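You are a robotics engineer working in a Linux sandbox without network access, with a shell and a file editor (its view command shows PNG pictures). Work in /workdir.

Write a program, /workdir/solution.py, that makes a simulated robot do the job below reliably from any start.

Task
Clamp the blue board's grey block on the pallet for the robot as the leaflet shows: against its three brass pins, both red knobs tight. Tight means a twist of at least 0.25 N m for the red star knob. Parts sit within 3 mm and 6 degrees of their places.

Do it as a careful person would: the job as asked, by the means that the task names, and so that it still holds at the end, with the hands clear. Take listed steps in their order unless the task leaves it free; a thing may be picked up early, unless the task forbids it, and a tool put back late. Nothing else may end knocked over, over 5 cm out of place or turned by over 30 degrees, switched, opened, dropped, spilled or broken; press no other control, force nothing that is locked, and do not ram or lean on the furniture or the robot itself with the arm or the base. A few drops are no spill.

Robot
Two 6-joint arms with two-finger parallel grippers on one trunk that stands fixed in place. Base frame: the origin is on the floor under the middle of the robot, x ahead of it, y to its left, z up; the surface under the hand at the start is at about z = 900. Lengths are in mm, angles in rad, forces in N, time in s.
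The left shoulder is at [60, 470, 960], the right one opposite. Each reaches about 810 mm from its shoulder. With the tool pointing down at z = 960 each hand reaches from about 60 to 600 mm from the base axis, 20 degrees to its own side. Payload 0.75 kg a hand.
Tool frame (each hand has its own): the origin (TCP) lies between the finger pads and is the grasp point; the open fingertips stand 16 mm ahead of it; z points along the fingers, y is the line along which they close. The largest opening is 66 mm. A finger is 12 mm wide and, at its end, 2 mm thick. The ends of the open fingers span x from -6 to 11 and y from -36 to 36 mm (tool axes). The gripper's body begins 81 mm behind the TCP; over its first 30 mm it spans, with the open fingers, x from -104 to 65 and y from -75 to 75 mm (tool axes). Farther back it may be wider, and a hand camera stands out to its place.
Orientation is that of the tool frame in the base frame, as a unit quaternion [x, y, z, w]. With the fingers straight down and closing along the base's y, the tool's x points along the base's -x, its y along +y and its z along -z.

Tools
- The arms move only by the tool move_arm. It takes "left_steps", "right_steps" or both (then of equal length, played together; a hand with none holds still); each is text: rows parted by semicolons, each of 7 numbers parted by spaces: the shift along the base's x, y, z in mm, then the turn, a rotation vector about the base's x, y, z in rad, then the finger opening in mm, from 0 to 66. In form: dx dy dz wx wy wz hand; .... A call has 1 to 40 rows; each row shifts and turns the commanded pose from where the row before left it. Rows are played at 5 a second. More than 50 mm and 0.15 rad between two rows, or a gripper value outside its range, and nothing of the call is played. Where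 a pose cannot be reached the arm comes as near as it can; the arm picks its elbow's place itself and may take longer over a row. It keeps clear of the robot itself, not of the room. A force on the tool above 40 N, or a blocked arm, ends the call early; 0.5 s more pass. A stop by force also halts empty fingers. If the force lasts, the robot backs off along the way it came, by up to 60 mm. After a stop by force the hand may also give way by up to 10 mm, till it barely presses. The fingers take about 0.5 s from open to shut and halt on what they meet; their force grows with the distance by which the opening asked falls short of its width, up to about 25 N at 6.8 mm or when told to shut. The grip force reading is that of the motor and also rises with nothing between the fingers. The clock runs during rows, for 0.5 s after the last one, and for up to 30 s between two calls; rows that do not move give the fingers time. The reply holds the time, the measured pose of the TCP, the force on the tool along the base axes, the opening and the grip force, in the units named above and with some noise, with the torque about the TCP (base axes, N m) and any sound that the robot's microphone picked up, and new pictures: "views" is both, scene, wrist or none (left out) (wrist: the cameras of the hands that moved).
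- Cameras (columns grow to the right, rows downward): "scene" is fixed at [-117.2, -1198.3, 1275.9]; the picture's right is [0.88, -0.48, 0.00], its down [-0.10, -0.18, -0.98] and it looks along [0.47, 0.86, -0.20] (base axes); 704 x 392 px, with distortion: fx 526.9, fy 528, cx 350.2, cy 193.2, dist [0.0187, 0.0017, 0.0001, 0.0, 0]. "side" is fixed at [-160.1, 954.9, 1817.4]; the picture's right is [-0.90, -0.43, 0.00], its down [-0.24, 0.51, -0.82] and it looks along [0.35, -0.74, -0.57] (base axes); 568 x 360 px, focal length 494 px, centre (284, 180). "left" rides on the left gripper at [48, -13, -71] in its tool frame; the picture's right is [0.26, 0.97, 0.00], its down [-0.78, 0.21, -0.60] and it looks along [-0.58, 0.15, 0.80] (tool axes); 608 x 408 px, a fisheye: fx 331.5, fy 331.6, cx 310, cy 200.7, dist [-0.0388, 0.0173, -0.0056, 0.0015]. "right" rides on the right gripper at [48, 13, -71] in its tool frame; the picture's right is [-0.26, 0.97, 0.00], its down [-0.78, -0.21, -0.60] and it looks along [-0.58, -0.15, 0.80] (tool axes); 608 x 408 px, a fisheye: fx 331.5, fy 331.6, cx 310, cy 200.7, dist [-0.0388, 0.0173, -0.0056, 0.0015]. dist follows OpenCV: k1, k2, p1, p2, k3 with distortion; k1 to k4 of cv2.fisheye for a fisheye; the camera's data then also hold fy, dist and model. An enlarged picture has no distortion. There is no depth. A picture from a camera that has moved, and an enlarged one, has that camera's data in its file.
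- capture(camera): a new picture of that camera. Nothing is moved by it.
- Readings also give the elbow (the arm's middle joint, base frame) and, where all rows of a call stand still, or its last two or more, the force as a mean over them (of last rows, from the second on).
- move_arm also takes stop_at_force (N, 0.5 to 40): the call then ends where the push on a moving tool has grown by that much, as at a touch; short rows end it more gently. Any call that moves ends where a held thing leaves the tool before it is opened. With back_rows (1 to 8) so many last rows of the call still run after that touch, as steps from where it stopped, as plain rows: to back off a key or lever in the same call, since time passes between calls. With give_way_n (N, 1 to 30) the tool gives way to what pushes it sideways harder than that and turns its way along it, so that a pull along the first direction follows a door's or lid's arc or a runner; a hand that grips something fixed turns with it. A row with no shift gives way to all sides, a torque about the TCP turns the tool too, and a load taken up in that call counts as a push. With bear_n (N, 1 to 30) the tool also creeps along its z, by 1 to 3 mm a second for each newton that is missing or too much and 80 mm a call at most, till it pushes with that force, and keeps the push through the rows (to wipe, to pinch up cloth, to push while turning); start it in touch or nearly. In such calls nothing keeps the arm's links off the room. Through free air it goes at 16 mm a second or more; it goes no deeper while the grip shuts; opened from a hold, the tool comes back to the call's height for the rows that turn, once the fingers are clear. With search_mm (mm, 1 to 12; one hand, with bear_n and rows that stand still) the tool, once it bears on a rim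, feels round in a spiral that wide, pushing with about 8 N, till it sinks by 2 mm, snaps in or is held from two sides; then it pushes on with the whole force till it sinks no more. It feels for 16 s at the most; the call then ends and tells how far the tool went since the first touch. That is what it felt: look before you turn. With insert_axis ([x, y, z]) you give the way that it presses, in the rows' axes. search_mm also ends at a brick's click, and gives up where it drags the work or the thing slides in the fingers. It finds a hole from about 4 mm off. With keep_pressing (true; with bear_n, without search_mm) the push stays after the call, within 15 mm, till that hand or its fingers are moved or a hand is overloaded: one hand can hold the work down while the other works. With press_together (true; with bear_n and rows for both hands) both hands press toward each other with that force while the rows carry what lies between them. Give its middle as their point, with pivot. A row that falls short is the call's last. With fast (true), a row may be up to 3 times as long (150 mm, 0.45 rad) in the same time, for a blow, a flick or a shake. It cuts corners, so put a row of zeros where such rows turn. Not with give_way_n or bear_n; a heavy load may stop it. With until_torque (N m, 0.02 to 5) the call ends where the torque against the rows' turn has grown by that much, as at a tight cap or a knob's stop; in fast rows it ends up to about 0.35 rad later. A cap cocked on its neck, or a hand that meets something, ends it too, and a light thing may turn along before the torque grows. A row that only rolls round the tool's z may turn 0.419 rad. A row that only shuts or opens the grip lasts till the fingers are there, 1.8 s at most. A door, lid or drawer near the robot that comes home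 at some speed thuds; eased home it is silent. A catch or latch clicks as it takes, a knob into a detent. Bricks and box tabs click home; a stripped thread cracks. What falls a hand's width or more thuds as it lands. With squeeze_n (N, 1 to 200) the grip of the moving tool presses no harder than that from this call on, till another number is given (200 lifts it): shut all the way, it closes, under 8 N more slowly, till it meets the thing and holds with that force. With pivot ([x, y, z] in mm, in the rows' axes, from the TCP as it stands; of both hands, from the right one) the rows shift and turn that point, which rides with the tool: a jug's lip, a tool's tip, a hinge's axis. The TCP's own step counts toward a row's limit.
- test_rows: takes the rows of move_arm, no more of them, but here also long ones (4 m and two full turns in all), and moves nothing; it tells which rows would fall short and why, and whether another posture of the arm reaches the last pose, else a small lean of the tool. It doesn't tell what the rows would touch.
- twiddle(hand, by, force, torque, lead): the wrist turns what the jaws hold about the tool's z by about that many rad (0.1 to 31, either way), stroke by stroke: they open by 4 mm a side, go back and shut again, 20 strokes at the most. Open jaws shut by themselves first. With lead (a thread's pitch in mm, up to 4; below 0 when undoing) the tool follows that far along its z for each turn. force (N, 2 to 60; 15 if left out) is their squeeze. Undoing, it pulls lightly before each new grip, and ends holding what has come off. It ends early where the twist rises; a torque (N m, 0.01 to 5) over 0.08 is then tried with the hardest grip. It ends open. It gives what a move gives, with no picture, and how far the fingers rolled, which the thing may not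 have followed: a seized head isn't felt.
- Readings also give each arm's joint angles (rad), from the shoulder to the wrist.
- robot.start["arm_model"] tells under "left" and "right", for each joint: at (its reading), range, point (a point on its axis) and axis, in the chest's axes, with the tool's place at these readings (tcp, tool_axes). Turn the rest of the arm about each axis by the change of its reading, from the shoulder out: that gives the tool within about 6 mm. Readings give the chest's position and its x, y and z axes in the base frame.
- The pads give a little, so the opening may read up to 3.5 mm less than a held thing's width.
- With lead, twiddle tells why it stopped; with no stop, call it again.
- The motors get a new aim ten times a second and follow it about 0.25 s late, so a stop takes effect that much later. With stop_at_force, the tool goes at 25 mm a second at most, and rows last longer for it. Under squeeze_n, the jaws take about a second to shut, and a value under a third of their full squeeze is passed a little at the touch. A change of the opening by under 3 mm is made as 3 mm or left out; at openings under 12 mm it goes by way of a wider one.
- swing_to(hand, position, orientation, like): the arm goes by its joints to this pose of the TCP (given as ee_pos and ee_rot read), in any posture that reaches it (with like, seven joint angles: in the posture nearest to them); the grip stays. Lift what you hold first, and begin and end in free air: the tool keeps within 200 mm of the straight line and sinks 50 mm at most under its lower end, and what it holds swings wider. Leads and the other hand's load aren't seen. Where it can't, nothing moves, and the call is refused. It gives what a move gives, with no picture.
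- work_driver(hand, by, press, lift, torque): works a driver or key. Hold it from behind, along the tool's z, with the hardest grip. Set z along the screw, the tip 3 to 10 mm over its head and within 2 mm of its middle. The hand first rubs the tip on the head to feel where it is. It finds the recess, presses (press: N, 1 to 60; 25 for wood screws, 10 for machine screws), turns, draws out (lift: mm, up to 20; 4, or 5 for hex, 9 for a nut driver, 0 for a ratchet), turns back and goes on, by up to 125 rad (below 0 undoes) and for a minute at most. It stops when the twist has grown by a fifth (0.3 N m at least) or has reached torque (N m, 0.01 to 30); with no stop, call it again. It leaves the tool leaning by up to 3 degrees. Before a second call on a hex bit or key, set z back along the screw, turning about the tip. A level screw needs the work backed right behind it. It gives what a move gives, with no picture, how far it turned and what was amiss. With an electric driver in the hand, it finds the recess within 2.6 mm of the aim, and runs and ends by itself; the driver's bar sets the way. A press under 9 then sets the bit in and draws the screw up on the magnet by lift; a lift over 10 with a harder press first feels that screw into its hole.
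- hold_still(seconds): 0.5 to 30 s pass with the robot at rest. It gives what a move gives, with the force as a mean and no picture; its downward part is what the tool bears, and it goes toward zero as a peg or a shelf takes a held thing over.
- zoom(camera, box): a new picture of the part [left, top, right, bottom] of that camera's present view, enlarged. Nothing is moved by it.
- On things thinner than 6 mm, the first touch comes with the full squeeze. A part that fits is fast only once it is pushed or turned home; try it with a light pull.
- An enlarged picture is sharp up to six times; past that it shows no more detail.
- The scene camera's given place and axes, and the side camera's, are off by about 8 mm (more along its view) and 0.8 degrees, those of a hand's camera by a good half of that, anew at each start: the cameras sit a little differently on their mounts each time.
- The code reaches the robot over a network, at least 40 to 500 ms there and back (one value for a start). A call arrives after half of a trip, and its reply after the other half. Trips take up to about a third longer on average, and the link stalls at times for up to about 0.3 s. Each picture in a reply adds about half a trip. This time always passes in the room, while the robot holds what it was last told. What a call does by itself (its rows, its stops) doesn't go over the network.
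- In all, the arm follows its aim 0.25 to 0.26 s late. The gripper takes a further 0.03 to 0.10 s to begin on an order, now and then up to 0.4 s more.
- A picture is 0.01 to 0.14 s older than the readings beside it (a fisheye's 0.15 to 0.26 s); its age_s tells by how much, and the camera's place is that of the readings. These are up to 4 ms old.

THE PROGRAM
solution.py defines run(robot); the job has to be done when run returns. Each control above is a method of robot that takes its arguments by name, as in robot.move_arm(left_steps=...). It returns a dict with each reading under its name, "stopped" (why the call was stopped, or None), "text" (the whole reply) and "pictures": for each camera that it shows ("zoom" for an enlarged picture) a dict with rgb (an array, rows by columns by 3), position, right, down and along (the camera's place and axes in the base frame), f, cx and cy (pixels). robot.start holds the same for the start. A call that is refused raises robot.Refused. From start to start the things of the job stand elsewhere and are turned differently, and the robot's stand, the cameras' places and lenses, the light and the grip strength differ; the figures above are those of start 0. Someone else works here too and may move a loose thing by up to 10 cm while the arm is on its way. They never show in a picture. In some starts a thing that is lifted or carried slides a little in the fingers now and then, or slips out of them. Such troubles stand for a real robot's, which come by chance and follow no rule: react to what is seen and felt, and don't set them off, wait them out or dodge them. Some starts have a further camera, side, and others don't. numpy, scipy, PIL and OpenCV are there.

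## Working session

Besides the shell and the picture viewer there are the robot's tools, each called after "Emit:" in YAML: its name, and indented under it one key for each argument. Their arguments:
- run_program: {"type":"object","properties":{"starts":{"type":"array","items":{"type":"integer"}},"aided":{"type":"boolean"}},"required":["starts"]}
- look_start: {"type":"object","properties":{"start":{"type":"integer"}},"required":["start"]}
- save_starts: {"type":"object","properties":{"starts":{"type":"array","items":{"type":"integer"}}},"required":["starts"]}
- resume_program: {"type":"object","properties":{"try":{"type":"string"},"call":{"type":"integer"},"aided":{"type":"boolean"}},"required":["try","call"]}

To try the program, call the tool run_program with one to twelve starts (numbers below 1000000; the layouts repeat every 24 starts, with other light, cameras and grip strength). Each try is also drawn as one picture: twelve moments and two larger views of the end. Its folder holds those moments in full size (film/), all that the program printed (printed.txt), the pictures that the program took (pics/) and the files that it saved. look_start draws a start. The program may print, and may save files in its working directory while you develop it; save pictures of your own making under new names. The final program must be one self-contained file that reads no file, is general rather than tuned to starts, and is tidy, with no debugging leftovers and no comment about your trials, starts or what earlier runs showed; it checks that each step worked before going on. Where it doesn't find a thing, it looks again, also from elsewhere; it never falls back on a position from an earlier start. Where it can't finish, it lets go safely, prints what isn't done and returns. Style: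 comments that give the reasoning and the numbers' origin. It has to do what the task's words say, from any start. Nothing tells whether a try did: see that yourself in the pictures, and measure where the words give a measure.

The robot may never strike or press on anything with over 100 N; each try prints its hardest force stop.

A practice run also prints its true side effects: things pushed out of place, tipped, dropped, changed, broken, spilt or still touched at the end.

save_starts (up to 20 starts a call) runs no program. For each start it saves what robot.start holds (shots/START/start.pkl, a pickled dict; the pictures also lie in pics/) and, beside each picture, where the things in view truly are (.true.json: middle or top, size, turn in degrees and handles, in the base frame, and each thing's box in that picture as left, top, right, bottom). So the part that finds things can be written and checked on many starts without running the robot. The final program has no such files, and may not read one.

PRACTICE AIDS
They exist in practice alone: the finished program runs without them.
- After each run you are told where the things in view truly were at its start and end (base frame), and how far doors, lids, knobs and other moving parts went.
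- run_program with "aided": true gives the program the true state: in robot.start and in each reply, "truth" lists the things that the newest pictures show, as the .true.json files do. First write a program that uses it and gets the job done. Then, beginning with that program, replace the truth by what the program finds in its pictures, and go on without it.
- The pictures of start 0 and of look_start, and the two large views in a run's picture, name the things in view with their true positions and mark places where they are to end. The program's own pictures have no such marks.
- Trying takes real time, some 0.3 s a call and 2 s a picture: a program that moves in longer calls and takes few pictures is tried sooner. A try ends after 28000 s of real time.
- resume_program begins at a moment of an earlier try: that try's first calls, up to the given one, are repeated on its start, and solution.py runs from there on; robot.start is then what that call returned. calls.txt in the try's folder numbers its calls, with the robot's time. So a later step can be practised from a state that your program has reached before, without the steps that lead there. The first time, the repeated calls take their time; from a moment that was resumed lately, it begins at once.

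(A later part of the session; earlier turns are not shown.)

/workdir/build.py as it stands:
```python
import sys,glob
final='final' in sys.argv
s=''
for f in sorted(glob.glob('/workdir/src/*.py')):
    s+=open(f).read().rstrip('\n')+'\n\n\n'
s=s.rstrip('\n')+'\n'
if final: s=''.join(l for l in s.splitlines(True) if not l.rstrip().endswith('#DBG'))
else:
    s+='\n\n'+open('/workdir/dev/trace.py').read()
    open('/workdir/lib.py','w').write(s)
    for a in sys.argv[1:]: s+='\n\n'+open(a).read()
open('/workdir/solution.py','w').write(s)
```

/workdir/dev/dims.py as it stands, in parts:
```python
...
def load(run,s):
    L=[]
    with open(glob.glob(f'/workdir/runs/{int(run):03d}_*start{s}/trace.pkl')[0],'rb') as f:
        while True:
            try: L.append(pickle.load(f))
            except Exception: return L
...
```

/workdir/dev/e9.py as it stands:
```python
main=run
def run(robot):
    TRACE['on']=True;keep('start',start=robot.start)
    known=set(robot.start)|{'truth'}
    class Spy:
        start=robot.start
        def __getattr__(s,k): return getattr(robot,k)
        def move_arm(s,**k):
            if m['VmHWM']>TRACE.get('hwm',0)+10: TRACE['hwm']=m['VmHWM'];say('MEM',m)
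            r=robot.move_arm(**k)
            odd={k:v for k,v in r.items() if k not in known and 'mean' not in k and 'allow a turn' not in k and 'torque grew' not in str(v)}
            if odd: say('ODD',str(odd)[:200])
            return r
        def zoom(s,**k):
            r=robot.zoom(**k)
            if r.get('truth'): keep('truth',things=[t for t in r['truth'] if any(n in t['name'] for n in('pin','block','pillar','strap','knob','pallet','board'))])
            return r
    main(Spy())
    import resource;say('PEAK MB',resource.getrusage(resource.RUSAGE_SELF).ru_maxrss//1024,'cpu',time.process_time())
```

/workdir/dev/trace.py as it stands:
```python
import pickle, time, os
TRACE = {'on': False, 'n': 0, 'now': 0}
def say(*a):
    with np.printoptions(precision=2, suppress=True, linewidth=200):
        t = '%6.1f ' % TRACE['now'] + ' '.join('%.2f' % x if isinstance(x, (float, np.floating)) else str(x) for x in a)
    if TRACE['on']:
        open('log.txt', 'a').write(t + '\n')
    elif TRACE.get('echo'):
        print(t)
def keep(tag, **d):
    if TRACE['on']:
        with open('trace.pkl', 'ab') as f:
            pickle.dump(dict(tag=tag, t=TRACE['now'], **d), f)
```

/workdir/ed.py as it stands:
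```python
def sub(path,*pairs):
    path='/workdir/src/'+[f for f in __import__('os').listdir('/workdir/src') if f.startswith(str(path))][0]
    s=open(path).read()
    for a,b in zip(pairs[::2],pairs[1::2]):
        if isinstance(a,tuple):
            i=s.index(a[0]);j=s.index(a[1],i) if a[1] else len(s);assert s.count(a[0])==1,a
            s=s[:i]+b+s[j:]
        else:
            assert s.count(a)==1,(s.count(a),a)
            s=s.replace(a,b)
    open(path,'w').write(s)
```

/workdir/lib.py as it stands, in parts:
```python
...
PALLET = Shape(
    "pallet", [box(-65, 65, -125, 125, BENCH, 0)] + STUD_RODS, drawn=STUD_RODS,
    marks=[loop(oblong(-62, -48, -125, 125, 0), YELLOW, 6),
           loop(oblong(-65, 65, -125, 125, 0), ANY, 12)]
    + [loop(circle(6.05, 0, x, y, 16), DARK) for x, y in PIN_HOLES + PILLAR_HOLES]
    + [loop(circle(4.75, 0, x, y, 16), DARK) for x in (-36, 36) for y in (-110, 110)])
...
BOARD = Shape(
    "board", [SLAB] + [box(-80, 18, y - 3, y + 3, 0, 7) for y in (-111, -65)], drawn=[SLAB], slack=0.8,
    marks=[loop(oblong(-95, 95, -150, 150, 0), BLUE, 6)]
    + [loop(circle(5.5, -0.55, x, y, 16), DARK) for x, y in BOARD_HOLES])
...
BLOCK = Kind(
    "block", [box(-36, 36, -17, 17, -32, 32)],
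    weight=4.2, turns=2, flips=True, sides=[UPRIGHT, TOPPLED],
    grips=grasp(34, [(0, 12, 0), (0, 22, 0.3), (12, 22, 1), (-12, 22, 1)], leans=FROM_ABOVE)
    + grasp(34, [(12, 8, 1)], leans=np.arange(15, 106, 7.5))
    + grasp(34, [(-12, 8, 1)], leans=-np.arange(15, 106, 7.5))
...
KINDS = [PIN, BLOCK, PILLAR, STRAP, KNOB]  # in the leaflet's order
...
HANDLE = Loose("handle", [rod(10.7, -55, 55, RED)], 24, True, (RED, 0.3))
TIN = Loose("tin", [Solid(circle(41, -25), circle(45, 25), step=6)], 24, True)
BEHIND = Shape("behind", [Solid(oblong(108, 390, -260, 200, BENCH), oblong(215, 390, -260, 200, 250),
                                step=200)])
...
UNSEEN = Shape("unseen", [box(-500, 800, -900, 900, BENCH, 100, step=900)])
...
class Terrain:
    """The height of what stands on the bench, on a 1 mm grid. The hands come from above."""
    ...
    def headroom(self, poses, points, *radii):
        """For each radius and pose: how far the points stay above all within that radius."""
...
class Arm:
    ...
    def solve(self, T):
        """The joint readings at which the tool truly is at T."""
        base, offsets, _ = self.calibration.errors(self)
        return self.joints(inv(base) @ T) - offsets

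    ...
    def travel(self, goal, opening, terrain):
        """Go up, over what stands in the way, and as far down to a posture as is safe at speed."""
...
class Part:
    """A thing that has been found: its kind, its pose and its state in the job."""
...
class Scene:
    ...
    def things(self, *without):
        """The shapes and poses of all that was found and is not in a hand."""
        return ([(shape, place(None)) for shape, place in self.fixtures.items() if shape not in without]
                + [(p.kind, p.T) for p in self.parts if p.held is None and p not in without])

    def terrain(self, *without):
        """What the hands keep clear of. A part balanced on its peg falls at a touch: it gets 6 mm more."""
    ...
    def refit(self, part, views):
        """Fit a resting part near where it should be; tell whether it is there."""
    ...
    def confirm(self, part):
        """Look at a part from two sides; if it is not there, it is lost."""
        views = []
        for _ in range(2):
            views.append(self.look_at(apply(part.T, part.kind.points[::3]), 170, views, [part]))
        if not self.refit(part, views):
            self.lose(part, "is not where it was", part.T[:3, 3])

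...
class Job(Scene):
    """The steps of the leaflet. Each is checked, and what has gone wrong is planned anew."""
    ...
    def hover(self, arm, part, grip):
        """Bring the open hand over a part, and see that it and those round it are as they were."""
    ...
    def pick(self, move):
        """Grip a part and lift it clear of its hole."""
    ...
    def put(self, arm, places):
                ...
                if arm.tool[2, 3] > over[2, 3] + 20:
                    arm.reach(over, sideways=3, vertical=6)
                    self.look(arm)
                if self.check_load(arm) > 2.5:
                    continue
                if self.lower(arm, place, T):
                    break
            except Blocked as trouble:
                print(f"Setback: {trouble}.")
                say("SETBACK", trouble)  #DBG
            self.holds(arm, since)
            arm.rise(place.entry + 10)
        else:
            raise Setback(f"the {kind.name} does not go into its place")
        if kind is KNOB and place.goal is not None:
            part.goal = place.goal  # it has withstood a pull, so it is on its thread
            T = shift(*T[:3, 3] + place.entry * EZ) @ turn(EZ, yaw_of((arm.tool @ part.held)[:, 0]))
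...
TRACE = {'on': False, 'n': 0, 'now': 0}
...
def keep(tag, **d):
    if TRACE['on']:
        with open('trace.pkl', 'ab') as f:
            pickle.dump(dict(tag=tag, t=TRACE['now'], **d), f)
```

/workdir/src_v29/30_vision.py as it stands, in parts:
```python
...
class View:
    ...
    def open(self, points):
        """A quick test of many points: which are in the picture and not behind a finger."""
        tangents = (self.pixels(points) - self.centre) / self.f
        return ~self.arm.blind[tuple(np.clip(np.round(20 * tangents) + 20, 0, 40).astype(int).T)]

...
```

```bash
cd /workdir; for d in runs/02[4-9]_* runs/030_*; do echo "$(basename $d): $(grep -i setback $d/printed.txt | sort | uniq -c | sed 's/Setback: //' | tr -s ' ' | tr '\n' ';' | cut -c1-200)"; done; cat lg.sh
```

```text
024_start12:  1 a strap is not where it was.;
024_start13:  1 a strap is not where it was.;
024_start14: 
024_start15:  2 a knob is not where it was.;
024_start16: 
024_start17:  1 the left arm was stopped: stopped in row 5 (left hand): the held thing left the tool; the commanded pose is now the measured one.;
025_start18: 
025_start19:  1 the left arm was stopped: stopped in row 6 (left hand): the held thing left the tool; the commanded pose is now the measured one.; 1 the right arm was stopped: stopped in row 5 (right hand): the he
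025_start20: 
025_start21:  1 a knob is not where it was.;
025_start22: 
025_start23: 
025_start36:  1 a knob is not in the fingers.; 1 a strap is not where it was.; 1 the left arm was stopped: stopped in row 6 (left hand): the held thing left the tool; the commanded pose is now the measured one.;
025_start39:  1 a strap is not where it was.;
026_start47: 
026_start48: 
026_start49: 
026_start50: 
026_start51: 
026_start52: 
026_start53: 
026_start54: 
026_start55: 
026_start56:  1 a block is not where it was.;
026_start57: 
026_start58:  7 a pillar is nowhere to be seen.;
027_start59: 
027_start60:  1 a strap is not where it was.;
027_start63: 
027_start75: 
027_start76:  1 a strap is not in the fingers.; 1 the right arm was stopped: stopped in row 11 (right hand): the held thing left the tool; the commanded pose is now the measured one.;
027_start79: 
027_start81: 
027_start82:  1 a block is not where it was.;
028_start105:  1 a block is not where it was.;
028_start61:  1 a knob is not where it was.;
028_start62: 
028_start64: 
028_start65: 
028_start66:  6 the left hand met something on its way down.;
028_start67: 
028_start68: 
029_start66: 
029_start69:  1 a strap is not where it was.;
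029_start70: 
029_start71: 
029_start72:  1 a knob is not where it was.;
029_start73: 
029_start74:  1 a knob is not where it was.;
029_start90:  2 a knob is not in the fingers.; 1 the left arm was stopped: stopped in row 5 (left hand): the held thing left the tool; the commanded pose is now the measured one.; 1 the right arm was stopped: stop
030_start77:  1 a block is not where it was.;
030_start78:  1 a block is not where it was.;
030_start80:  2 a block is not in the fingers.; 2 a block is not where it was.; 15 a block is nowhere to be seen.;
030_start83:  1 a block is not where it was.;
030_start84:  1 a knob is not where it was.; 1 the left arm was stopped: stopped in row 5 (left hand): the held thing left the tool; the commanded pose is now the measured one.;
030_start85:  2 a pin is not in the fingers.; 1 the left arm was stopped: stopped in row 20 (left hand): the held thing left the tool; the commanded pose is now the measured one.; 1 the left arm was stopped: stopp
030_start86: 
030_start87:  1 a knob is not in the fingers.; 1 the right arm was stopped: stopped in row 9 (right hand): the held thing left the tool; the commanded pose is now the measured one.;
030_start88: 
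030_start89:  1 a knob is not in the fingers.; 1 the right arm was stopped: stopped in row 8 (right hand): the held thing left the tool; the commanded pose is now the measured one.;
# lg.sh run start t0 t1 [grep -v pattern]
awk -v a=$3 -v b=$4 '$1>=a && $1<=b' runs/$(printf %03d $1)_*start$2/log.txt | grep -v "${5:-zzzz}" | sed -E 's/([0-9]\.[0-9])[0-9]([] ])/\1\2/g;s/  */ /g;s/\[ /[/g;s/ \]/]/g;s/^ *([0-9]+)\.[0-9]/\1/;s/(sink.*\]) \S+$/\1/;s/sink/s/' | cut -c1-150
```

```bash
cd /workdir; python3 - <<'E'
from ed import sub
sub(25,'# Until the parts are found, the hands stay higher than any of them stands.',
 '# The room in which a part may stand that is not yet found or has been moved: a pillar is 86 long.')
sub(50,
'''        unseen = [(UNSEEN, np.eye(4))] * (not self.surveyed or any(map(self.missing, KINDS)))
''','',
'''        return Terrain(self.things(*without) + self.clutter + unseen + berths)
''','''        return Terrain(self.things(*without) + self.clutter + berths)

    def skyline(self):
        """What a hand keeps above when it need not go low, since someone may have moved a part."""
        return Terrain(self.things() + self.clutter + [(UNSEEN, np.eye(4))])
''',
'arm.opening, self.terrain())','arm.opening, self.skyline())',
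'def go(self, arm, posture, opening=66):','def go(self, arm, posture, opening=66, high=False):',
'arm.travel(posture, opening, self.terrain())','arm.travel(posture, opening, self.skyline() if high else self.terrain())',
'picks[self.terrain().headroom(','picks[self.skyline().headroom(',
'''        return self.go(arm, posture)
''','''        return self.go(arm, posture, high=True)
''')
sub(70,('    def hover(','    def pick('),'''    def hover(self, arm, part, grip):
        """Bring the open hand over a part, high and then low, and see that nothing there has moved."""
        cleared, high = [], True
        while True:
            view = self.go(arm, arm.solve(part.T @ grip), high=high)
            doubted = [part] * (not (high or self.refit(part, [view]))) + self.doubted(view)
            doubted = [other for other in doubted if other not in cleared]
            if doubted:
                self.confirm(doubted[0])
                cleared.append(doubted[0])
            elif not high:
                return
            high = bool(doubted)

''')
E
grep -n "terrain()\|skyline()" src/*.py; python3 build.py dev/e9.py; python3 -c "import solution"
```

```text
src/50_scene.py:57:            arm.travel(arm.joints(beside), arm.opening, self.skyline())
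src/50_scene.py:66:        arm.travel(posture, opening, self.skyline() if high else self.terrain())
src/50_scene.py:79:        picks = picks[self.skyline().headroom(tools[picks], arm.outline(66), arm.STRAY)[0] > arm.SAG]
src/70_job.py:160:            terrain = self.terrain()
```

Emit:
run_program:
  starts: [80,77,69,72,58,85]

```text
start 80: the program ran to its end; ended at 1457 s after 744 calls; force stops 0; side effects: none; picture: runs/031_start80/film.png
truly, at the start (base frame, mm): brass stop pin middle [288.0, 54.0, 919.0], turned 127.0 degrees; brass stop pin middle [283.0, -80.0, 919.0], turned 88.0 degrees; brass stop pin middle [341.0, -98.0, 925.0], turned -92.0 degrees; small grey block middle [403.0, -50.0, 952.0], turned -92.0 degrees; heel pillar middle [466.0, 64.0, 923.0], turned -7.0 degrees; black clamp strap middle [335.0, -208.0, 933.0], turned -92.0 degrees; heel pillar middle [337.0, 83.0, 911.0], turned -177.0 degrees; black clamp strap middle [395.0, -210.0, 933.0], turned -92.0 degrees; red star knob middle [462.0, -157.0, 935.0], turned -92.0 degrees; red star knob middle [459.0, -237.0, 935.0], turned -92.0 degrees; clamp kit board middle [400.0, -125.0, 913.0], turned -92.0 degrees; steel pallet middle [460.0, 220.0, 955.0], turned -90.0 degrees; red T-handle vice wrench middle [599.0, -101.0, 912.0], turned -85.0 degrees; swarf curl middle [570.0, -220.0, 909.0], turned -99.0 degrees; swarf curl middle [583.0, -223.0, 909.0], turned -93.0 degrees; swarf tin middle [590.0, -220.0, 925.0], turned -90.0 degrees
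truly, at the end (base frame, mm): brass stop pin middle [485.0, 242.0, 929.0], turned -168.0 degrees; brass stop pin middle [485.0, 198.0, 929.0], turned 41.0 degrees; brass stop pin middle [460.0, 265.0, 929.0], turned -124.0 degrees; small grey block middle [460.0, 221.0, 956.0], turned -89.0 degrees; heel pillar middle [460.0, 118.0, 956.0], turned -64.0 degrees; black clamp strap middle [459.0, 152.0, 994.0], turned -89.0 degrees; heel pillar middle [460.0, 322.0, 956.0], turned -63.0 degrees; black clamp strap middle [459.0, 288.0, 994.0], turned 90.0 degrees; red star knob middle [460.0, 154.0, 1015.0], turned -69.0 degrees; red star knob middle [460.0, 286.0, 1015.0], turned -95.0 degrees; steel pallet middle [460.0, 220.0, 955.0], turned -90.0 degrees; paint brush middle [580.0, -410.0, 908.0], turned -82.0 degrees; blue shop rag middle [622.0, 518.0, 901.0], its own corners [[506.0, 627.0, 901.0], [512.0, 409.0, 901.0], [732.0, 414.0, 901.0], [726.0, 631.0, 901.0]], 100% lying open; clamp kit board middle [400.0, -125.0, 913.0], turned -92.0 degrees
truly, parts that move: front vice jaw slides from -12 (shut) to 22 (open) mm: 0 at the start, 0 to 0 on the way, 0 at the end
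Setback: the left hand met something on its way down.
Setback: a knob is not where it was.
The block is clamped.

start 77: the program ran to its end; ended at 1708 s after 900 calls; force stops 0; side effects: none; picture: runs/031_start77/film.png
truly, at the start (base frame, mm): brass stop pin middle [276.0, -102.0, 919.0], turned -100.0 degrees; brass stop pin middle [330.0, -135.0, 925.0], turned -90.0 degrees; brass stop pin middle [330.0, -185.0, 925.0], turned -90.0 degrees; small grey block middle [390.0, -135.0, 952.0], turned -90.0 degrees; heel pillar middle [291.0, -44.0, 943.0], turned -81.0 degrees; black clamp strap middle [328.0, -295.0, 933.0], turned -90.0 degrees; heel pillar middle [457.0, -45.0, 943.0], turned -59.0 degrees; black clamp strap middle [388.0, -295.0, 933.0], turned -90.0 degrees; red star knob middle [453.0, -240.0, 935.0], turned -90.0 degrees; red star knob middle [453.0, -320.0, 935.0], turned -90.0 degrees; clamp kit board middle [390.0, -210.0, 913.0], turned -90.0 degrees; steel pallet middle [460.0, 120.0, 955.0], turned -90.0 degrees; red T-handle vice wrench middle [599.0, -201.0, 912.0], turned -85.0 degrees; swarf tin middle [590.0, -320.0, 925.0], turned -90.0 degrees; pallet leaflet middle [685.0, 87.0, 1033.0], turned -92.0 degrees
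truly, at the end (base frame, mm): brass stop pin middle [484.0, 143.0, 929.0], turned -33.0 degrees; brass stop pin middle [458.0, 166.0, 929.0], turned -126.0 degrees; brass stop pin middle [485.0, 100.0, 929.0], turned -41.0 degrees; small grey block middle [459.0, 121.0, 956.0], turned -90.0 degrees; heel pillar middle [458.0, 223.0, 956.0], turned 57.0 degrees; black clamp strap middle [459.0, 54.0, 994.0], turned -87.0 degrees; heel pillar middle [460.0, 20.0, 956.0], turned -34.0 degrees; black clamp strap middle [458.0, 190.0, 994.0], turned 91.0 degrees; red star knob middle [458.0, 187.0, 1015.0], turned -123.0 degrees; red star knob middle [460.0, 55.0, 1015.0], turned 65.0 degrees; clamp kit board middle [390.0, -210.0, 913.0], turned -90.0 degrees; paint brush middle [580.0, -510.0, 908.0], turned -82.0 degrees; swarf tin middle [590.0, -320.0, 925.0], turned -90.0 degrees; blue shop rag middle [622.0, 418.0, 901.0], its own corners [[506.0, 527.0, 901.0], [512.0, 309.0, 901.0], [732.0, 314.0, 901.0], [726.0, 531.0, 901.0]], 100% lying open
truly, parts that move: front vice jaw slides from -12 (shut) to 22 (open) mm: 0 at the start, 0 to 0 on the way, 0 at the end
The block is clamped.

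start 69: the program ran to its end; ended at 1294 s after 738 calls; force stops 0; side effects: none; picture: runs/031_start69/film.png
truly, at the start (base frame, mm): brass stop pin middle [330.0, 15.0, 925.0], turned -90.0 degrees; brass stop pin middle [280.0, 24.0, 919.0], turned -165.0 degrees; brass stop pin middle [281.0, -80.0, 919.0], turned -134.0 degrees; small grey block middle [390.0, -35.0, 952.0], turned -90.0 degrees; heel pillar middle [358.0, 57.0, 943.0], turned 8.0 degrees; black clamp strap middle [328.0, -195.0, 933.0], turned -90.0 degrees; heel pillar middle [450.0, -50.0, 952.0], turned -90.0 degrees; black clamp strap middle [388.0, -195.0, 933.0], turned -90.0 degrees; red star knob middle [453.0, -140.0, 935.0], turned -90.0 degrees; red star knob middle [453.0, -220.0, 935.0], turned -90.0 degrees; clamp kit board middle [390.0, -110.0, 913.0], turned -90.0 degrees; steel pallet middle [460.0, 220.0, 955.0], turned -90.0 degrees; red T-handle vice wrench middle [599.0, -101.0, 912.0], turned -85.0 degrees; swarf tin middle [590.0, -220.0, 925.0], turned -90.0 degrees; pallet leaflet middle [692.0, 183.0, 1033.0], turned -91.0 degrees
truly, at the end (base frame, mm): brass stop pin middle [486.0, 198.0, 929.0], turned -54.0 degrees; brass stop pin middle [485.0, 242.0, 929.0], turned -159.0 degrees; brass stop pin middle [460.0, 264.0, 929.0], turned -125.0 degrees; small grey block middle [460.0, 221.0, 956.0], turned -90.0 degrees; heel pillar middle [460.0, 322.0, 956.0], turned 11.0 degrees; black clamp strap middle [460.0, 152.0, 994.0], turned -90.0 degrees; heel pillar middle [460.0, 118.0, 956.0], turned -135.0 degrees; black clamp strap middle [460.0, 288.0, 994.0], turned 90.0 degrees; red star knob middle [460.0, 154.0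, 1015.0], turned -20.0 degrees; red star knob middle [460.0, 286.0, 1015.0], turned -111.0 degrees; steel pallet middle [460.0, 220.0, 955.0], turned -90.0 degrees; paint brush middle [580.0, -410.0, 908.0], turned -82.0 degrees; blue shop rag middle [622.0, 518.0, 901.0], its own corners [[506.0, 627.0, 901.0], [512.0, 409.0, 901.0], [732.0, 414.0, 901.0], [726.0, 631.0, 901.0]], 100% lying open
The block is clamped.

start 72: the program ran to its end; ended at 1627 s after 777 calls; force stops 0; side effects: none; picture: runs/031_start72/film.png
truly, at the start (base frame, mm): brass stop pin middle [320.0, -206.0, 925.0], turned -90.0 degrees; brass stop pin middle [320.0, -256.0, 925.0], turned -90.0 degrees; brass stop pin middle [320.0, -306.0, 925.0], turned -90.0 degrees; small grey block middle [380.0, -256.0, 952.0], turned -90.0 degrees; heel pillar middle [518.0, -238.0, 911.0], turned 90.0 degrees; black clamp strap middle [317.0, -416.0, 933.0], turned -90.0 degrees; heel pillar middle [366.0, -145.0, 943.0], turned 112.0 degrees; black clamp strap middle [377.0, -416.0, 933.0], turned -90.0 degrees; red star knob middle [442.0, -361.0, 935.0], turned -90.0 degrees; red star knob middle [442.0, -441.0, 935.0], turned -90.0 degrees; clamp kit board middle [380.0, -331.0, 913.0], turned -90.0 degrees; red T-handle vice wrench middle [599.0, -301.0, 912.0], turned -85.0 degrees; swarf tin middle [590.0, -420.0, 925.0], turned -90.0 degrees; paint brush middle [580.0, -610.0, 908.0], turned -82.0 degrees; blue shop rag middle [622.0, 318.0, 901.0], its own corners [[506.0, 427.0, 901.0], [512.0, 209.0, 901.0], [732.0, 214.0, 901.0], [726.0, 431.0, 901.0]], 100% lying open
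truly, at the end (base frame, mm): brass stop pin middle [484.0, 0.0, 929.0], turned -32.0 degrees; brass stop pin middle [483.0, 44.0, 929.0], turned -61.0 degrees; brass stop pin middle [458.0, 66.0, 929.0], turned -130.0 degrees; small grey block middle [459.0, 22.0, 956.0], turned -89.0 degrees; heel pillar middle [460.0, -80.0, 956.0], turned 4.0 degrees; black clamp strap middle [459.0, -46.0, 994.0], turned -88.0 degrees; heel pillar middle [457.0, 124.0, 956.0], turned 118.0 degrees; black clamp strap middle [457.0, 90.0, 994.0], turned 90.0 degrees; red star knob middle [457.0, 88.0, 1015.0], turned -115.0 degrees; red star knob middle [459.0, -44.0, 1015.0], turned -57.0 degrees; clamp kit board middle [380.0, -331.0, 913.0], turned -90.0 degrees; swarf tin middle [590.0, -420.0, 925.0], turned -90.0 degrees; red T-handle vice wrench middle [599.0, -303.0, 912.0], turned -83.0 degrees; paint brush middle [580.0, -610.0, 908.0], turned -82.0 degrees
truly, parts that move: front vice jaw slides from -12 (shut) to 22 (open) mm: 0 at the start, 0 to 0 on the way, 0 at the end; red plate lock lever turns from 0 (shut) to 60 (open) degrees: 0 at the start, 0 to 0 on the way, 0 at the end
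The block is clamped.

start 58: the program ran to its end; ended at 1416 s after 752 calls; force stops 0; side effects: none; picture: runs/031_start58/film.png
truly, at the start (base frame, mm): brass stop pin middle [310.0, 60.0, 908.0], turned -90.0 degrees; brass stop pin middle [329.0, 30.0, 919.0], turned -69.0 degrees; brass stop pin middle [387.0, -40.0, 925.0], turned -90.0 degrees; small grey block middle [447.0, 10.0, 952.0], turned -90.0 degrees; heel pillar middle [329.0, -114.0, 943.0], turned 115.0 degrees; black clamp strap middle [385.0, -150.0, 933.0], turned -90.0 degrees; heel pillar middle [485.0, 124.0, 925.0], turned 173.0 degrees; black clamp strap middle [445.0, -150.0, 933.0], turned -90.0 degrees; red star knob middle [510.0, -96.0, 935.0], turned -90.0 degrees; red star knob middle [510.0, -176.0, 935.0], turned -90.0 degrees; clamp kit board middle [447.0, -65.0, 913.0], turned -90.0 degrees; steel pallet middle [510.0, 270.0, 955.0], turned -90.0 degrees; red T-handle vice wrench middle [649.0, -51.0, 912.0], turned -85.0 degrees; swarf tin middle [640.0, -170.0, 925.0], turned -90.0 degrees
truly, at the end (base frame, mm): brass stop pin middle [510.0, 314.0, 929.0], turned -78.0 degrees; brass stop pin middle [535.0, 292.0, 929.0], turned -18.0 degrees; brass stop pin middle [536.0, 248.0, 929.0], turned -156.0 degrees; small grey block middle [510.0, 270.0, 956.0], turned -89.0 degrees; heel pillar middle [510.0, 372.0, 956.0], turned 41.0 degrees; black clamp strap middle [510.0, 202.0, 994.0], turned -90.0 degrees; heel pillar middle [510.0, 168.0, 956.0], turned 113.0 degrees; black clamp strap middle [510.0, 337.0, 994.0], turned 90.0 degrees; red star knob middle [510.0, 336.0, 1015.0], turned 40.0 degrees; red star knob middle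 [510.0, 204.0, 1015.0], turned 21.0 degrees; steel pallet middle [510.0, 270.0, 955.0], turned -90.0 degrees; paint brush middle [630.0, -360.0, 908.0], turned -82.0 degrees
truly, parts that move: front vice jaw slides from -12 (shut) to 22 (open) mm: 0 at the start, 0 to 0 on the way, 0 at the end; red plate lock lever turns from 0 (shut) to 60 (open) degrees: 0 at the start, 0 to 0 on the way, 0 at the end
The block is clamped.

start 85: the program ran to its end; ended at 1438 s after 779 calls; force stops 0; side effects: none; picture: runs/031_start85/film.png
truly, at the start (base frame, mm): brass stop pin middle [311.0, 53.0, 919.0], turned 7.0 degrees; brass stop pin middle [319.0, -71.0, 925.0], turned -86.0 degrees; brass stop pin middle [323.0, -121.0, 925.0], turned -86.0 degrees; small grey block middle [379.0, -67.0, 952.0], turned -86.0 degrees; heel pillar middle [448.0, 49.0, 943.0], turned -37.0 degrees; black clamp strap middle [328.0, -231.0, 933.0], turned -86.0 degrees; heel pillar middle [514.0, -88.0, 925.0], turned -117.0 degrees; black clamp strap middle [388.0, -227.0, 933.0], turned -86.0 degrees; red star knob middle [449.0, -168.0, 935.0], turned -86.0 degrees; red star knob middle [454.0, -248.0, 935.0], turned -86.0 degrees; clamp kit board middle [384.0, -142.0, 913.0], turned -86.0 degrees; steel pallet middle [460.0, 220.0, 955.0], turned -90.0 degrees; red T-handle vice wrench middle [600.0, -101.0, 912.0], turned -85.0 degrees; swarf tin middle [590.0, -220.0, 925.0], turned -90.0 degrees; paint brush middle [580.0, -410.0, 908.0], turned -82.0 degrees
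truly, at the end (base frame, mm): brass stop pin middle [485.0, 242.0, 929.0], turned 79.0 degrees; brass stop pin middle [485.0, 198.0, 929.0], turned -150.0 degrees; brass stop pin middle [460.0, 265.0, 929.0], turned -131.0 degrees; small grey block middle [460.0, 221.0, 956.0], turned -89.0 degrees; heel pillar middle [460.0, 322.0, 956.0], turned -48.0 degrees; black clamp strap middle [459.0, 288.0, 994.0], turned 90.0 degrees; heel pillar middle [460.0, 118.0, 956.0], turned -134.0 degrees; black clamp strap middle [460.0, 152.0, 994.0], turned -89.0 degrees; red star knob middle [460.0, 286.0, 1015.0], turned 38.0 degrees; red star knob middle [460.0, 154.0, 1015.0], turned -8.0 degrees; steel pallet middle [460.0, 220.0, 955.0], turned -90.0 degrees; paint brush middle [580.0, -410.0, 908.0], turned -82.0 degrees; blue shop rag middle [622.0, 518.0, 901.0], its own corners [[506.0, 627.0, 901.0], [512.0, 409.0, 901.0], [732.0, 414.0, 901.0], [726.0, 631.0, 901.0]], 100% lying open; clamp kit board middle [384.0, -142.0, 913.0], turned -86.0 degrees
truly, parts that move: front vice jaw slides from -12 (shut) to 22 (open) mm: 0 at the start, 0 to 0 on the way, 0 at the end
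Setback: the right arm was stopped: stopped in row 6 (right hand): the held thing left the tool; the commanded pose is now the measured one.
Setback: the left arm was stopped: stopped in row 4 (left hand): the held thing left the tool; the commanded pose is now the measured one.
Setback: the right arm was stopped: stopped in row 7 (right hand): the held thing left the tool; the commanded pose is now the measured one.
Setback: a knob is not in the fingers.
The block is clamped.
```

```bash
cd /workdir; ls dev; grep -l -i "capture\|arm_model" dev/*.py; grep -n "SETBACK\|DOUBT\|MOVE" runs/031_start80/log.txt | cut -c1-170; grep -c DOUBT runs/031_*/log.txt
```

```text
dims.py
e1.py
e10.py
e2.py
e3.py
e4.py
e5.py
e6.py
e7.py
e8.py
e9.py
fit0.py
kin.py
resume.py
stub.py
trace.py
viz.py
dev/e10.py
dev/e6.py
dev/e8.py
dev/kin.py
35:  66.4 MOVE pin left 0.46 28.00 [-172. -166.    2.] [25. 22. 12.]
72: 145.8 MOVE pin left 21.45 28.00 [-178. -300.    1.] [ 25. -22.  12.]
105: 196.5 MOVE pin left 29.71 28.00 [-119. -318.    7.] [ 0. 44. 12.]
150: 296.6 MOVE block left 52.56 46.00 [ -57. -270.   27.] [ 0.  0. 32.]
186: 346.9 MOVE pillar left 52.52 34.00 [-123. -137.  -14.] [  0. 102.  32.]
226: 410.4 MOVE pillar left 9.83 34.00 [   6. -155.   -2.] [   0. -102.   32.]
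256: 454.0 MOVE strap right 0.20 38.00 [ -65. -428.    9.] [ -90. -288.    2.]
287: 511.7 MOVE strap left 22.47 38.00 [ -90. -289.    1.] [ 0. 66. 70.]
307: 554.2 SETBACK the left hand met something on its way down
310: 559.6 MOVE strap left 22.56 38.00 [ -89. -289.    1.] [ 0. 66. 70.]
339: 625.6 MOVE strap right 0.45 38.00 [-125. -426.    8.] [ -84. -286.    2.]
366: 670.4 MOVE strap left 29.64 38.00 [ -84. -285.    1.] [  0. -66.  70.]
400: 719.9 MOVE knob right 14.53 51.00 [  -1. -458.   18.] [ -71. -235.   18.]
428: 775.2 MOVE knob left 15.15 51.00 [ -70. -233.   18.] [ 0. 66. 98.]
495:1042.6 MOVE knob right 14.74 51.00 [   2. -377.   17.] [ -71. -234.   18.]
518:1087.6 MOVE knob left 15.14 51.00 [ -71. -235.   18.] [  0. -66.  98.]
522:1106.5    DOUBT 115 knob [ -71.16 -234.54   18.36] 57 0.00
527:1130.0 SETBACK a knob is not where it was
535:1150.3 MOVE knob left 22.48 51.00 [ -18. -245.   18.] [  0. -66.  98.]
runs/031_start58/log.txt:0
runs/031_start69/log.txt:0
runs/031_start72/log.txt:0
runs/031_start77/log.txt:0
runs/031_start80/log.txt:1
runs/031_start85/log.txt:0
```

```bash
cd /workdir; ./lg.sh 31 80 511 585 reg; ./lg.sh 31 80 1087 1160 reg; cat dev/resume.py dev/e10.py
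```

```text
511 refit [65] strap 104 0.7 [0.1 -0.6 -0.7 0.2 -0.1 0.0]
511 plan strap [-90. -289. 1.] 53 4.6l>[0. 66. 70.] 8.2l>[0. 66. 70.]
511 plan strap [-125. -426. 8.] 53 8.8r>[-111. -95. -18.] 8.9r>[-104. -348. 2.]
511 MOVE strap left 22.4 38.0 [-90. -289. 1.] [0. 66. 70.]
538 refit [67] strap 143 0.8 [0.6 -0.3 0.0 0.1 -0.2 -0.2]
540 s 0.0 [-1.9 -1.0 21.0 0.0 0.3 -0.4] -0.4 [0.7 -2.3 0.4]
541 s 13.6 [0.2 -1.5 13.9 -0.4 -0.0 -0.2] 1.9 [0.3 -1.1 2.3]
542 s 9.0 [-0.1 0.1 2.3 -0.3 0. -0.2] -0.6 [0.7 -2.8 0.2]
543 s 1.5 [1.4 1.0 -0.0 -0.3 -0.4 0.3] 1.0 [0.4 1.4 0.7]
544 s -0.0 [1.4 1.0 -0.0 -0.3 -0.4 0.3] 3.3 [0.1 0.4 3.2]
545 s -0.0 [1.5 0.9 0.0 -0.3 -0.3 0.2] 2.4 [0.4 -0.2 2.6]
546 s 0.0 [1.6 1.0 -0.1 -0.5 0.0 0.4] 2.0 [-0.2 -1.3 2.4]
547 s -0.1 [1.6 0.8 -0.1 -0.4 -0.0 -0.0] 2.1 [2. -1.4 2.8]
548 s -0.1 [1.6 0.8 -0.1 -0.4 -0.0 -0.0] 2.8 [1.6 -0.6 3.2]
549 s -0.1 [1.3 0.6 0. -0.2 -0.5 -0.0] 3.9 [0.8 -0.4 4.2]
550 s 0.0 [1.4 0.6 -0.0 -0.3 -0.4 0.1] 4.3 [0.8 0.4 4.3]
550 s -0.0 [1.4 0.6 -0.0 -0.5 -0.1 0.0] 2.6 [2.5 -0.8 3.2]
551 s -0.0 [1.4 0.6 -0.0 -0.5 -0.1 -0.0] 2.7 [1.8 -1.2 3.3]
552 s -0.0 [1.4 0.5 -0.1 -0.4 -0.3 0.0] 2.3 [1.6 0.6 2.4]
553 s -0.0 [0.9 0.2 -0.2 -0.5 -0.1 0.0] 0.4 [2.3 -0.1 0.8]
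554 s -0.1 [-6.6 -1.8 0.0 -0.0 0.1 -0.5] 2.1 [-2.3 5.3 0.4]
554 SETBACK the left hand met something on its way down
559 plan strap [-89. -289. 1.] 53 4.9l>[0. 66. 70.] 8.7r>[-105. -246. 2.]
559 plan strap [-125. -426. 8.] 53 8.9r>[-112. -95. -18.] 9.3r>[-112. -95. -18.]
559 MOVE strap left 22.5 38.0 [-89. -289. 1.] [0. 66. 70.]
582 refit [69] strap 131 0.8 [-0.8 0.5 0.3 -0.3 0.2 0.5]
1087 refit [113] knob 58 0.6 [0. -0.3 0.5 -0.4 0.1 -0.0]
1087 plan knob [-71. -235. 18.] 5 3.3l>[0. -66. 98.]
1087 MOVE knob left 15.1 51.0 [-71. -235. 18.] [0. -66. 98.]
1106 refit [115] knob 57 0.0 [0. 0. 0. 0. 0. 0.]
1106 DOUBT 115 knob [-71.1 -234.5 18.3] 57 0.00
1130 refit [116, 117] knob 136 0.0 [0. 0. 0. 0. 0. 0.]
1130 SETBACK a knob is not where it was
1150 search knob 2910 3 0.72@[-18. -245. 18.] 0.30@[-18. -245. 19.] 0.28@[-18. -245. 18.] 0.18@[-19. -241. 14.]
1150 plan knob [-18. -245. 18.] 5 4.2l>[0. -66. 98.]
1150 MOVE knob left 22.4 51.0 [-18. -245. 18.] [0. -66. 98.]
import glob
class Prox:
    def __init__(s,r,st): s.r,s.start=r,st
    def __getattr__(s,k): return getattr(s.r,k)
def resume(robot,folder):
    st=pickle.load(open(f'/workdir/runs/{folder}/trace.pkl','rb'))['start']
    S=Job(Prox(robot,st));keep('start',start=st)
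    S.calibration.state,S.calibration.cov,parts=pickle.load(open(f'/workdir/runs/{folder}/end.pkl','rb'))
    S.fixtures={PALLET:lambda _:np.eye(4),BOARD:S.calibration.board};S.clutter=[(BEHIND,np.eye(4))]
    for a in S.arms: a.note(robot.start)
    S.out=[a for a in S.arms if abs(a.posture[0])>0.1]
    for n,T,h,g in parts:
        p=Part([k for k in KINDS if k.name==n][0],T);p.held,p.goal=h,g;S.parts.append(p)
        if h is not None: S.out[0].load=p;S.out[0].opening=0
    return S

from numpy import array
def run(robot):
    st={'stopped': None, 't': 0.0, 'left_ee_pos': [300.8, 470.1, 1157.1], 'left_ee_rot': [0.001, 1.0, -0.001, -0.006], 'left_force': [-0.8, 0.5, 0.4], 'left_ft_torque': [0.0, 0.01, 0.0], 'left_gripper_width': 66.1, 'left_grasp_force': 0.1, 'left_joint angles': [-0.002, -0.333, 0.0, 1.587, 0.002, 1.901, -0.003], 'left_elbow': [17.9, 470.1, 1263.0], 'right_ee_pos': [294.0, -379.9, 1197.1], 'right_ee_rot': [-0.001, 1.0, -0.002, -0.006], 'right_force': [-0.1, -0.1, 0.1], 'right_ft_torque': [-0.04, 0.03, 0.0], 'right_gripper_width': 66.1, 'right_grasp_force': 0.0, 'right_joint angles': [0.367, -0.25, 0.0, 1.367, 0.002, 2.037, 0.365], 'right_elbow': [45.0, -476.0, 1264.8], 'chest position': [-0.2, 0.2, 959.9], 'chest axes': [[1.0, 0.0, 0.0], [0.0, 1.0, 0.0], [0.0, 0.0, 1.0]], 'arm_model': {'left': {'at': [-0.00192, -0.33336, 0.0, 1.58633, 0.0014, 1.90066, -0.00332], 'range': [[-3.05433, 3.05433], [-1.81514, 1.22173], [0.0, 0.0], [0.03491, 3.10669], [-3.05433, 3.05433], [-1.8326, 2.19911], [-3.05433, 3.05433]], 'point': [[60.0, 470.0, -48.1], [60.0, 470.0, 0.0], [60.0, 470.0, 0.0], [18.1, 469.9, 303.0], [208.1, 470.3, 365.5], [303.1, 470.4, 396.7], [301.8, 470.3, 292.0]], 'axis': [[0.0, 0.0, -1.0], [-0.0018, 1.0, 0.0], [0.0, 0.0, 0.0], [-0.0018, 1.0, 0.0],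 [-0.95, -0.0017, -0.3124], [-0.0014, 1.0, -0.0013], [0.0121, 0.0014, 0.9999]], 'slides': [False, False, False, False, False, False, False], 'tcp': [300.8, 470.2, 197.0], 'tool_axes': [[-0.9999, 0.0012, 0.0113], [0.0012, 1.0, -0.0014], [-0.0113, -0.0014, -0.9999]]}, 'right': {'at': [0.36652, -0.24976, 0.0, 1.36747, 0.00209, 2.03715, 0.36547], 'range': [[-3.05433, 3.05433], [-1.81514, 1.22173], [0.0, 0.0], [0.03491, 3.10669], [-3.05433, 3.05433], [-1.8326, 2.19911], [-3.05433, 3.05433]], 'point': [[60.0, -470.0, -48.0], [60.0, -470.0, 0.0], [60.0, -470.0, 0.0], [44.7, -475.9, 305.4], [212.5, -411.4, 393.0], [296.5, -379.2, 436.7], [295.1, -379.5, 332.0]], 'axis': [[0.0, 0.0, 1.0], [-0.3584, 0.9336, 0.0], [0.0, 0.0, 0.0], [-0.3584, 0.9336, 0.0], [0.8394, 0.3222, 0.4377], [-0.3592, 0.9332, 0.0019], [-0.0131, -0.003, -0.9999]], 'slides': [False, False, False, False, False, False, False], 'tcp': [294.0, -379.8, 237.0], 'tool_axes': [[-0.9999, -0.0011, 0.0123], [-0.0011, 1.0, -0.0029], [-0.0123, -0.003, -0.9999]]}}};st['pictures']={'left': {'position': [252.5, 458.3, 1227.9], 'right': [-0.2536, 0.9673, 0.0004], 'down': [0.7833, 0.2051, 0.5869], 'along': [0.5676, 0.1492, -0.8097], 'f': 331.5, 'cx': 310.0, 'cy': 200.7, 'fy': 331.6, 'dist': [-0.0388, 0.0173, -0.0056, 0.0015], 'model': 'fisheye', 'age_s': 0.229}, 'right': {'position': [247.4, -366.3, 1267.6], 'right': [0.2565, 0.9666, -0.0075], 'down': [0.7831, -0.2033, 0.5877], 'along': [0.5665, -0.1566, -0.809], 'f': 331.5, 'cx': 310.0, 'cy': 200.7, 'fy': 331.6, 'dist': [-0.0388, 0.0173, -0.0056, 0.0015], 'model': 'fisheye', 'age_s': 0.238}}
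    class R:
        start=st
        def __getattr__(s,k): return getattr(robot,k)
    a=Job(R()).arms[0];a.note(robot.hold_still(seconds=0.5));a.aim=a.posture



    def rows(*vs,**k):
        out=unit(apply(a.read,-a.hand_length*EZ)-a.shoulder);up=unit(EZ-out*out[2]);ax=np.cross(up,out)
        r=robot.move_arm(left_steps=";".join(" ".join(f"{x:.4f}" for x in (*(o*out+u*up),*w*ax,60)) for o,u,w in vs),pivot=(-a.hand_length*a.read[:3,2]).tolist(),**k);a.note(r);print(round(a.bend,3),a.read[:3,3],a.stopped)
    Z=[(0,0,0)]*2


    robot.move_arm(left_steps=";".join(["-30 -18 0 0 0 0 60"]*5))
    rows((5,0,0),(5,0,0),*Z)
    for test in ([(-3,-5,0.1)]*5+[(-10,0,0)]*3,[(-1,-10,0.03)]*4+[(-4,-5,0.03)]*4+[(-10,0,0)]*3):
        if a.bend<0.2:
            rows(*test,*Z)
        if a.bend<0.2:
            rows(*[(2 if a.stopped else -sum(t[0] for t in test)/2,0,0)]*2,*Z)
    if a.bend<0.2:
        q=a.posture+[0,-0.5,0.6,0,-0.2,0];T=a.forward(q)
        r=robot.swing_to(hand="left",position=T[:3,3].tolist(),orientation=Rotation.from_matrix(T[:3,:3]).as_quat().tolist());a.note(r);print('swing',r['t'],a.bend)
```

```bash
cd /workdir; cat dev/trace.py; python3 - <<'E'
import pickle
t=pickle.load(open('runs/031_start80/trace.pkl','rb'))
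print(type(t), len(t))
if isinstance(t,dict): print(t.keys())
else: print(t[0].keys() if isinstance(t[0],dict) else t[0][:1])
E
head -c 1500 a50.py
```

```text
import pickle, time, os
TRACE = {'on': False, 'n': 0, 'now': 0}
def say(*a):
    with np.printoptions(precision=2, suppress=True, linewidth=200):
        t = '%6.1f ' % TRACE['now'] + ' '.join('%.2f' % x if isinstance(x, (float, np.floating)) else str(x) for x in a)
    if TRACE['on']:
        open('log.txt', 'a').write(t + '\n')
    elif TRACE.get('echo'):
        print(t)
def keep(tag, **d):
    if TRACE['on']:
        with open('trace.pkl', 'ab') as f:
            pickle.dump(dict(tag=tag, t=TRACE['now'], **d), f)
<class 'dict'> 3
dict_keys(['tag', 't', 'start'])
# hand path during strokes, relative to where it shut
from dev.dims import *
run,s,t0,t1=sys.argv[1],sys.argv[2],float(sys.argv[3]),float(sys.argv[4])
L=load(run,s);S=Job(FR(L[0]['start']))
S.calibration.state=[l for l in L if l['tag']=='look' and l['t']<=t0][-1]['state']
np.set_printoptions(precision=1)
for l in L:
    if l['tag']=='play' and t0<=l['t']<=t1:
        a=S.arms[l['arm']=='right'];p=lambda q:apply(a.tool_at(q),[2.5,0,7])
        print('%.0f'%l['t'],len(l['steps']),'w%.0f'%l['width'],p(l['q']),'aim',p(l['aim'])-p(l['q']),'F',l['force'].round(),'q',(l['q']*100).round().astype(int),'lag',((l['aim']-l['q'])*1000).round().astype(int))
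```

```bash
cd /workdir; python3 - <<'E'
from dev.dims import *
import base64,zlib
L=load('31','80')
st=dict(L[0]['start']);st['pictures']={k:{**{a:b for a,b in v.items() if a!='rgb'},'rgb':np.zeros(v['rgb'].shape,np.uint8)} for k,v in st['pictures'].items() if k in('left','right')}
s=[l for l in L if l['tag']=='state'][3];print(s['t'],[(p[0],p[3]) for p in s['parts']])
blob=base64.b64encode(zlib.compress(pickle.dumps((st,s)))).decode()
open('dev/e11.py','w').write('''import base64,zlib
main=run
def run(robot):
    st,s=pickle.loads(zlib.decompress(base64.b64decode(%r)))
    st.update({k:v for k,v in robot.hold_still(seconds=0.5).items() if k!='pictures'})
    TRACE['on']=True;keep('start',start=st)
    class R:
        start=st
        def __getattr__(s,k): return getattr(robot,k)
    real=Job.take_stock
    def first(S):
        Job.take_stock=real
        S.calibration.state,S.calibration.cov=s['state'],s['cov']
        S.fixtures={PALLET:lambda _:np.eye(4),BOARD:S.calibration.board};S.clutter=[(BEHIND,np.eye(4))];S.misfits={PALLET:0,BOARD:0};S.surveyed=True
        S.out=[S.arms[1]]
        for n,T,h,g,_ in s['parts']:
            p=Part([k for k in KINDS+[HANDLE,TIN] if k.name==n][0],T);p.goal=g;S.parts.append(p)
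        for a in S.arms: a.mount=MOUNT[a.name]
        S.out=[a for a in S.arms if a.read[2,3]<1120]
        S.confirm([p for p in S.parts if p.kind is BLOCK][0])
    Job.take_stock=first
    class R0: start=pickle.loads(zlib.decompress(base64.b64decode(%r)))[0]
    MOUNT={a.name:a.mount for a in Job(R0()).arms}
    main(R())
''' % (blob,blob))
E
python3 build.py dev/e11.py; python3 -c "import solution"
```

```text
296.6 [('knob', None), ('knob', None), ('strap', None), ('strap', None), ('block', None), ('handle', None), ('tin', None), ('pillar', None), ('pillar', None), ('pin', 2), ('pin', 1), ('pin', 0)]
```

Emit:
resume_program:
  try: "030_start80"
  call: 131

```text
start 80: the program ran to its end; ended at 1326 s after 579 calls; force stops 0; side effects: none; picture: runs/032_start80/film.png
truly, at the start (base frame, mm): brass stop pin middle [288.0, 54.0, 919.0], turned 127.0 degrees; brass stop pin middle [283.0, -80.0, 919.0], turned 88.0 degrees; brass stop pin middle [341.0, -98.0, 925.0], turned -92.0 degrees; small grey block middle [403.0, -50.0, 952.0], turned -92.0 degrees; heel pillar middle [466.0, 64.0, 923.0], turned -7.0 degrees; black clamp strap middle [335.0, -208.0, 933.0], turned -92.0 degrees; heel pillar middle [337.0, 83.0, 911.0], turned -177.0 degrees; black clamp strap middle [395.0, -210.0, 933.0], turned -92.0 degrees; red star knob middle [462.0, -157.0, 935.0], turned -92.0 degrees; red star knob middle [459.0, -237.0, 935.0], turned -92.0 degrees; clamp kit board middle [400.0, -125.0, 913.0], turned -92.0 degrees; steel pallet middle [460.0, 220.0, 955.0], turned -90.0 degrees; red T-handle vice wrench middle [599.0, -101.0, 912.0], turned -85.0 degrees; swarf curl middle [570.0, -220.0, 909.0], turned -99.0 degrees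; swarf curl middle [583.0, -223.0, 909.0], turned -93.0 degrees; swarf tin middle [590.0, -220.0, 925.0], turned -90.0 degrees
truly, at the end (base frame, mm): brass stop pin middle [485.0, 242.0, 929.0], turned 161.0 degrees; brass stop pin middle [485.0, 198.0, 929.0], turned 31.0 degrees; brass stop pin middle [460.0, 265.0, 929.0], turned -124.0 degrees; small grey block middle [460.0, 221.0, 956.0], turned -90.0 degrees; heel pillar middle [460.0, 118.0, 956.0], turned -64.0 degrees; black clamp strap middle [459.0, 153.0, 994.0], turned -90.0 degrees; heel pillar middle [460.0, 322.0, 956.0], turned -64.0 degrees; black clamp strap middle [461.0, 289.0, 994.0], turned 91.0 degrees; red star knob middle [460.0, 154.0, 1015.0], turned -53.0 degrees; red star knob middle [460.0, 286.0, 1015.0], turned -97.0 degrees; steel pallet middle [460.0, 220.0, 955.0], turned -90.0 degrees; paint brush middle [580.0, -410.0, 908.0], turned -82.0 degrees; blue shop rag middle [622.0, 518.0, 901.0], its own corners [[506.0, 627.0, 901.0], [512.0, 409.0, 901.0], [732.0, 414.0, 901.0], [726.0, 631.0, 901.0]], 100% lying open; clamp kit board middle [400.0, -125.0, 913.0], turned -92.0 degrees
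truly, parts that move: front vice jaw slides from -12 (shut) to 22 (open) mm: 0 at the start, 0 to 0 on the way, 0 at the end
Setback: a block is not where it was.
The block is clamped.
```

```bash
cd /workdir; ./lg.sh 32 80 0 400 "reg\|sink" | head -40
```

```text
244 refit [1, 2] block 195 0.0 [1.3 0.1 -0.0 0.2 0.1 8.6]
244 SETBACK a block is not where it was
264 search block 2923 3 0.79@[-129. -327. 28.] 0.79@[-129. -327. 28.] 0.44@[-129. -324. 32.] 0.33@[24. -336. 29.]
264 plan block [-129. -327. 28.] 52 6.1l>[0. 0. 32.]
264 MOVE block left 44.9 46.0 [-129. -327. 28.] [0. 0. 32.]
279 refit [7] block 64 0.5 [-0.2 0.1 -0.5 0.3 -0.0 -0.0]
286 shut 33.6 1.0 30.70
291 lifted 33.6 [-1.0 -0.4 15.4] -7.43
291 load 8 block 66 0.6 [0.0 0.0 1.8 0.1 2.1 0.3]
302 load 11 block 67 0.6 [-2.1 -0.1 0.2 0.1 -3.6 -0.0]
302 load 12 block 67 0.6 [-0.1 0.0 0.2 0.0 -0.0 0.3]
305 load 14 block 67 0.6 [0.1 0.1 -0.0 -0.2 0.0 -0.5]
316 snug -0.88
317 snug -0.97
318 snug -0.78
320 eased [-0.7 0.9 -0.9 0.6 -1.1 0.3] 4.4 [2.5 -3.4 5.7]
324 refit [15] block 62 0.6 [-0.1 0.4 -0.6 0.1 -0.2 0.2]
324 plan pillar [6. -155. -2.] 3 5.9l>[0. 102. 32.] 5.9l>[0. -102. 32.]
324 plan pillar [-123. -137. -14.] 3 5.1l>[0. 102. 32.] 5.4l>[0. -102. 32.]
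324 MOVE pillar left 52.5 34.0 [-123. -137. -14.] [0. 102. 32.]
339 refit [17] pillar 153 0.5 [0.4 -0.8 0. -0.1 -0. 0.2]
346 shut 20.7 -0.0 31.10
349 lifted 20.7 [-2.0 0.7 26.9] -3.08
349 load 18 pillar 123 0.3 [0.8 -0.2 -1.4 0.5 0.5 0.3]
362 load 21 pillar 122 0.5 [0.1 -0.0 0.0 0.1 0.1 -0.0]
376 eased [0.7 -0.6 1.6 -0.4 -1.3 1.2] 2.2 [-1.6 -0.4 1.6]
376 put pillar [0.7 -0.6 1.6 -0.4 -1.3 1.2]
382 refit [22] pillar 114 0.7 [-0.5 -0.3 0.2 -0.1 0.6 0.]
382 plan pillar [6. -155. -2.] 2 5.9l>[0. -102. 32.]
382 MOVE pillar left 9.8 34.0 [6. -155. -2.] [0. -102. 32.]
391 refit [24] pillar 145 0.6 [0.1 -0.6 -0.3 0.6 -0.1 0.2]
397 shut 20.7 0.4 31.00
```

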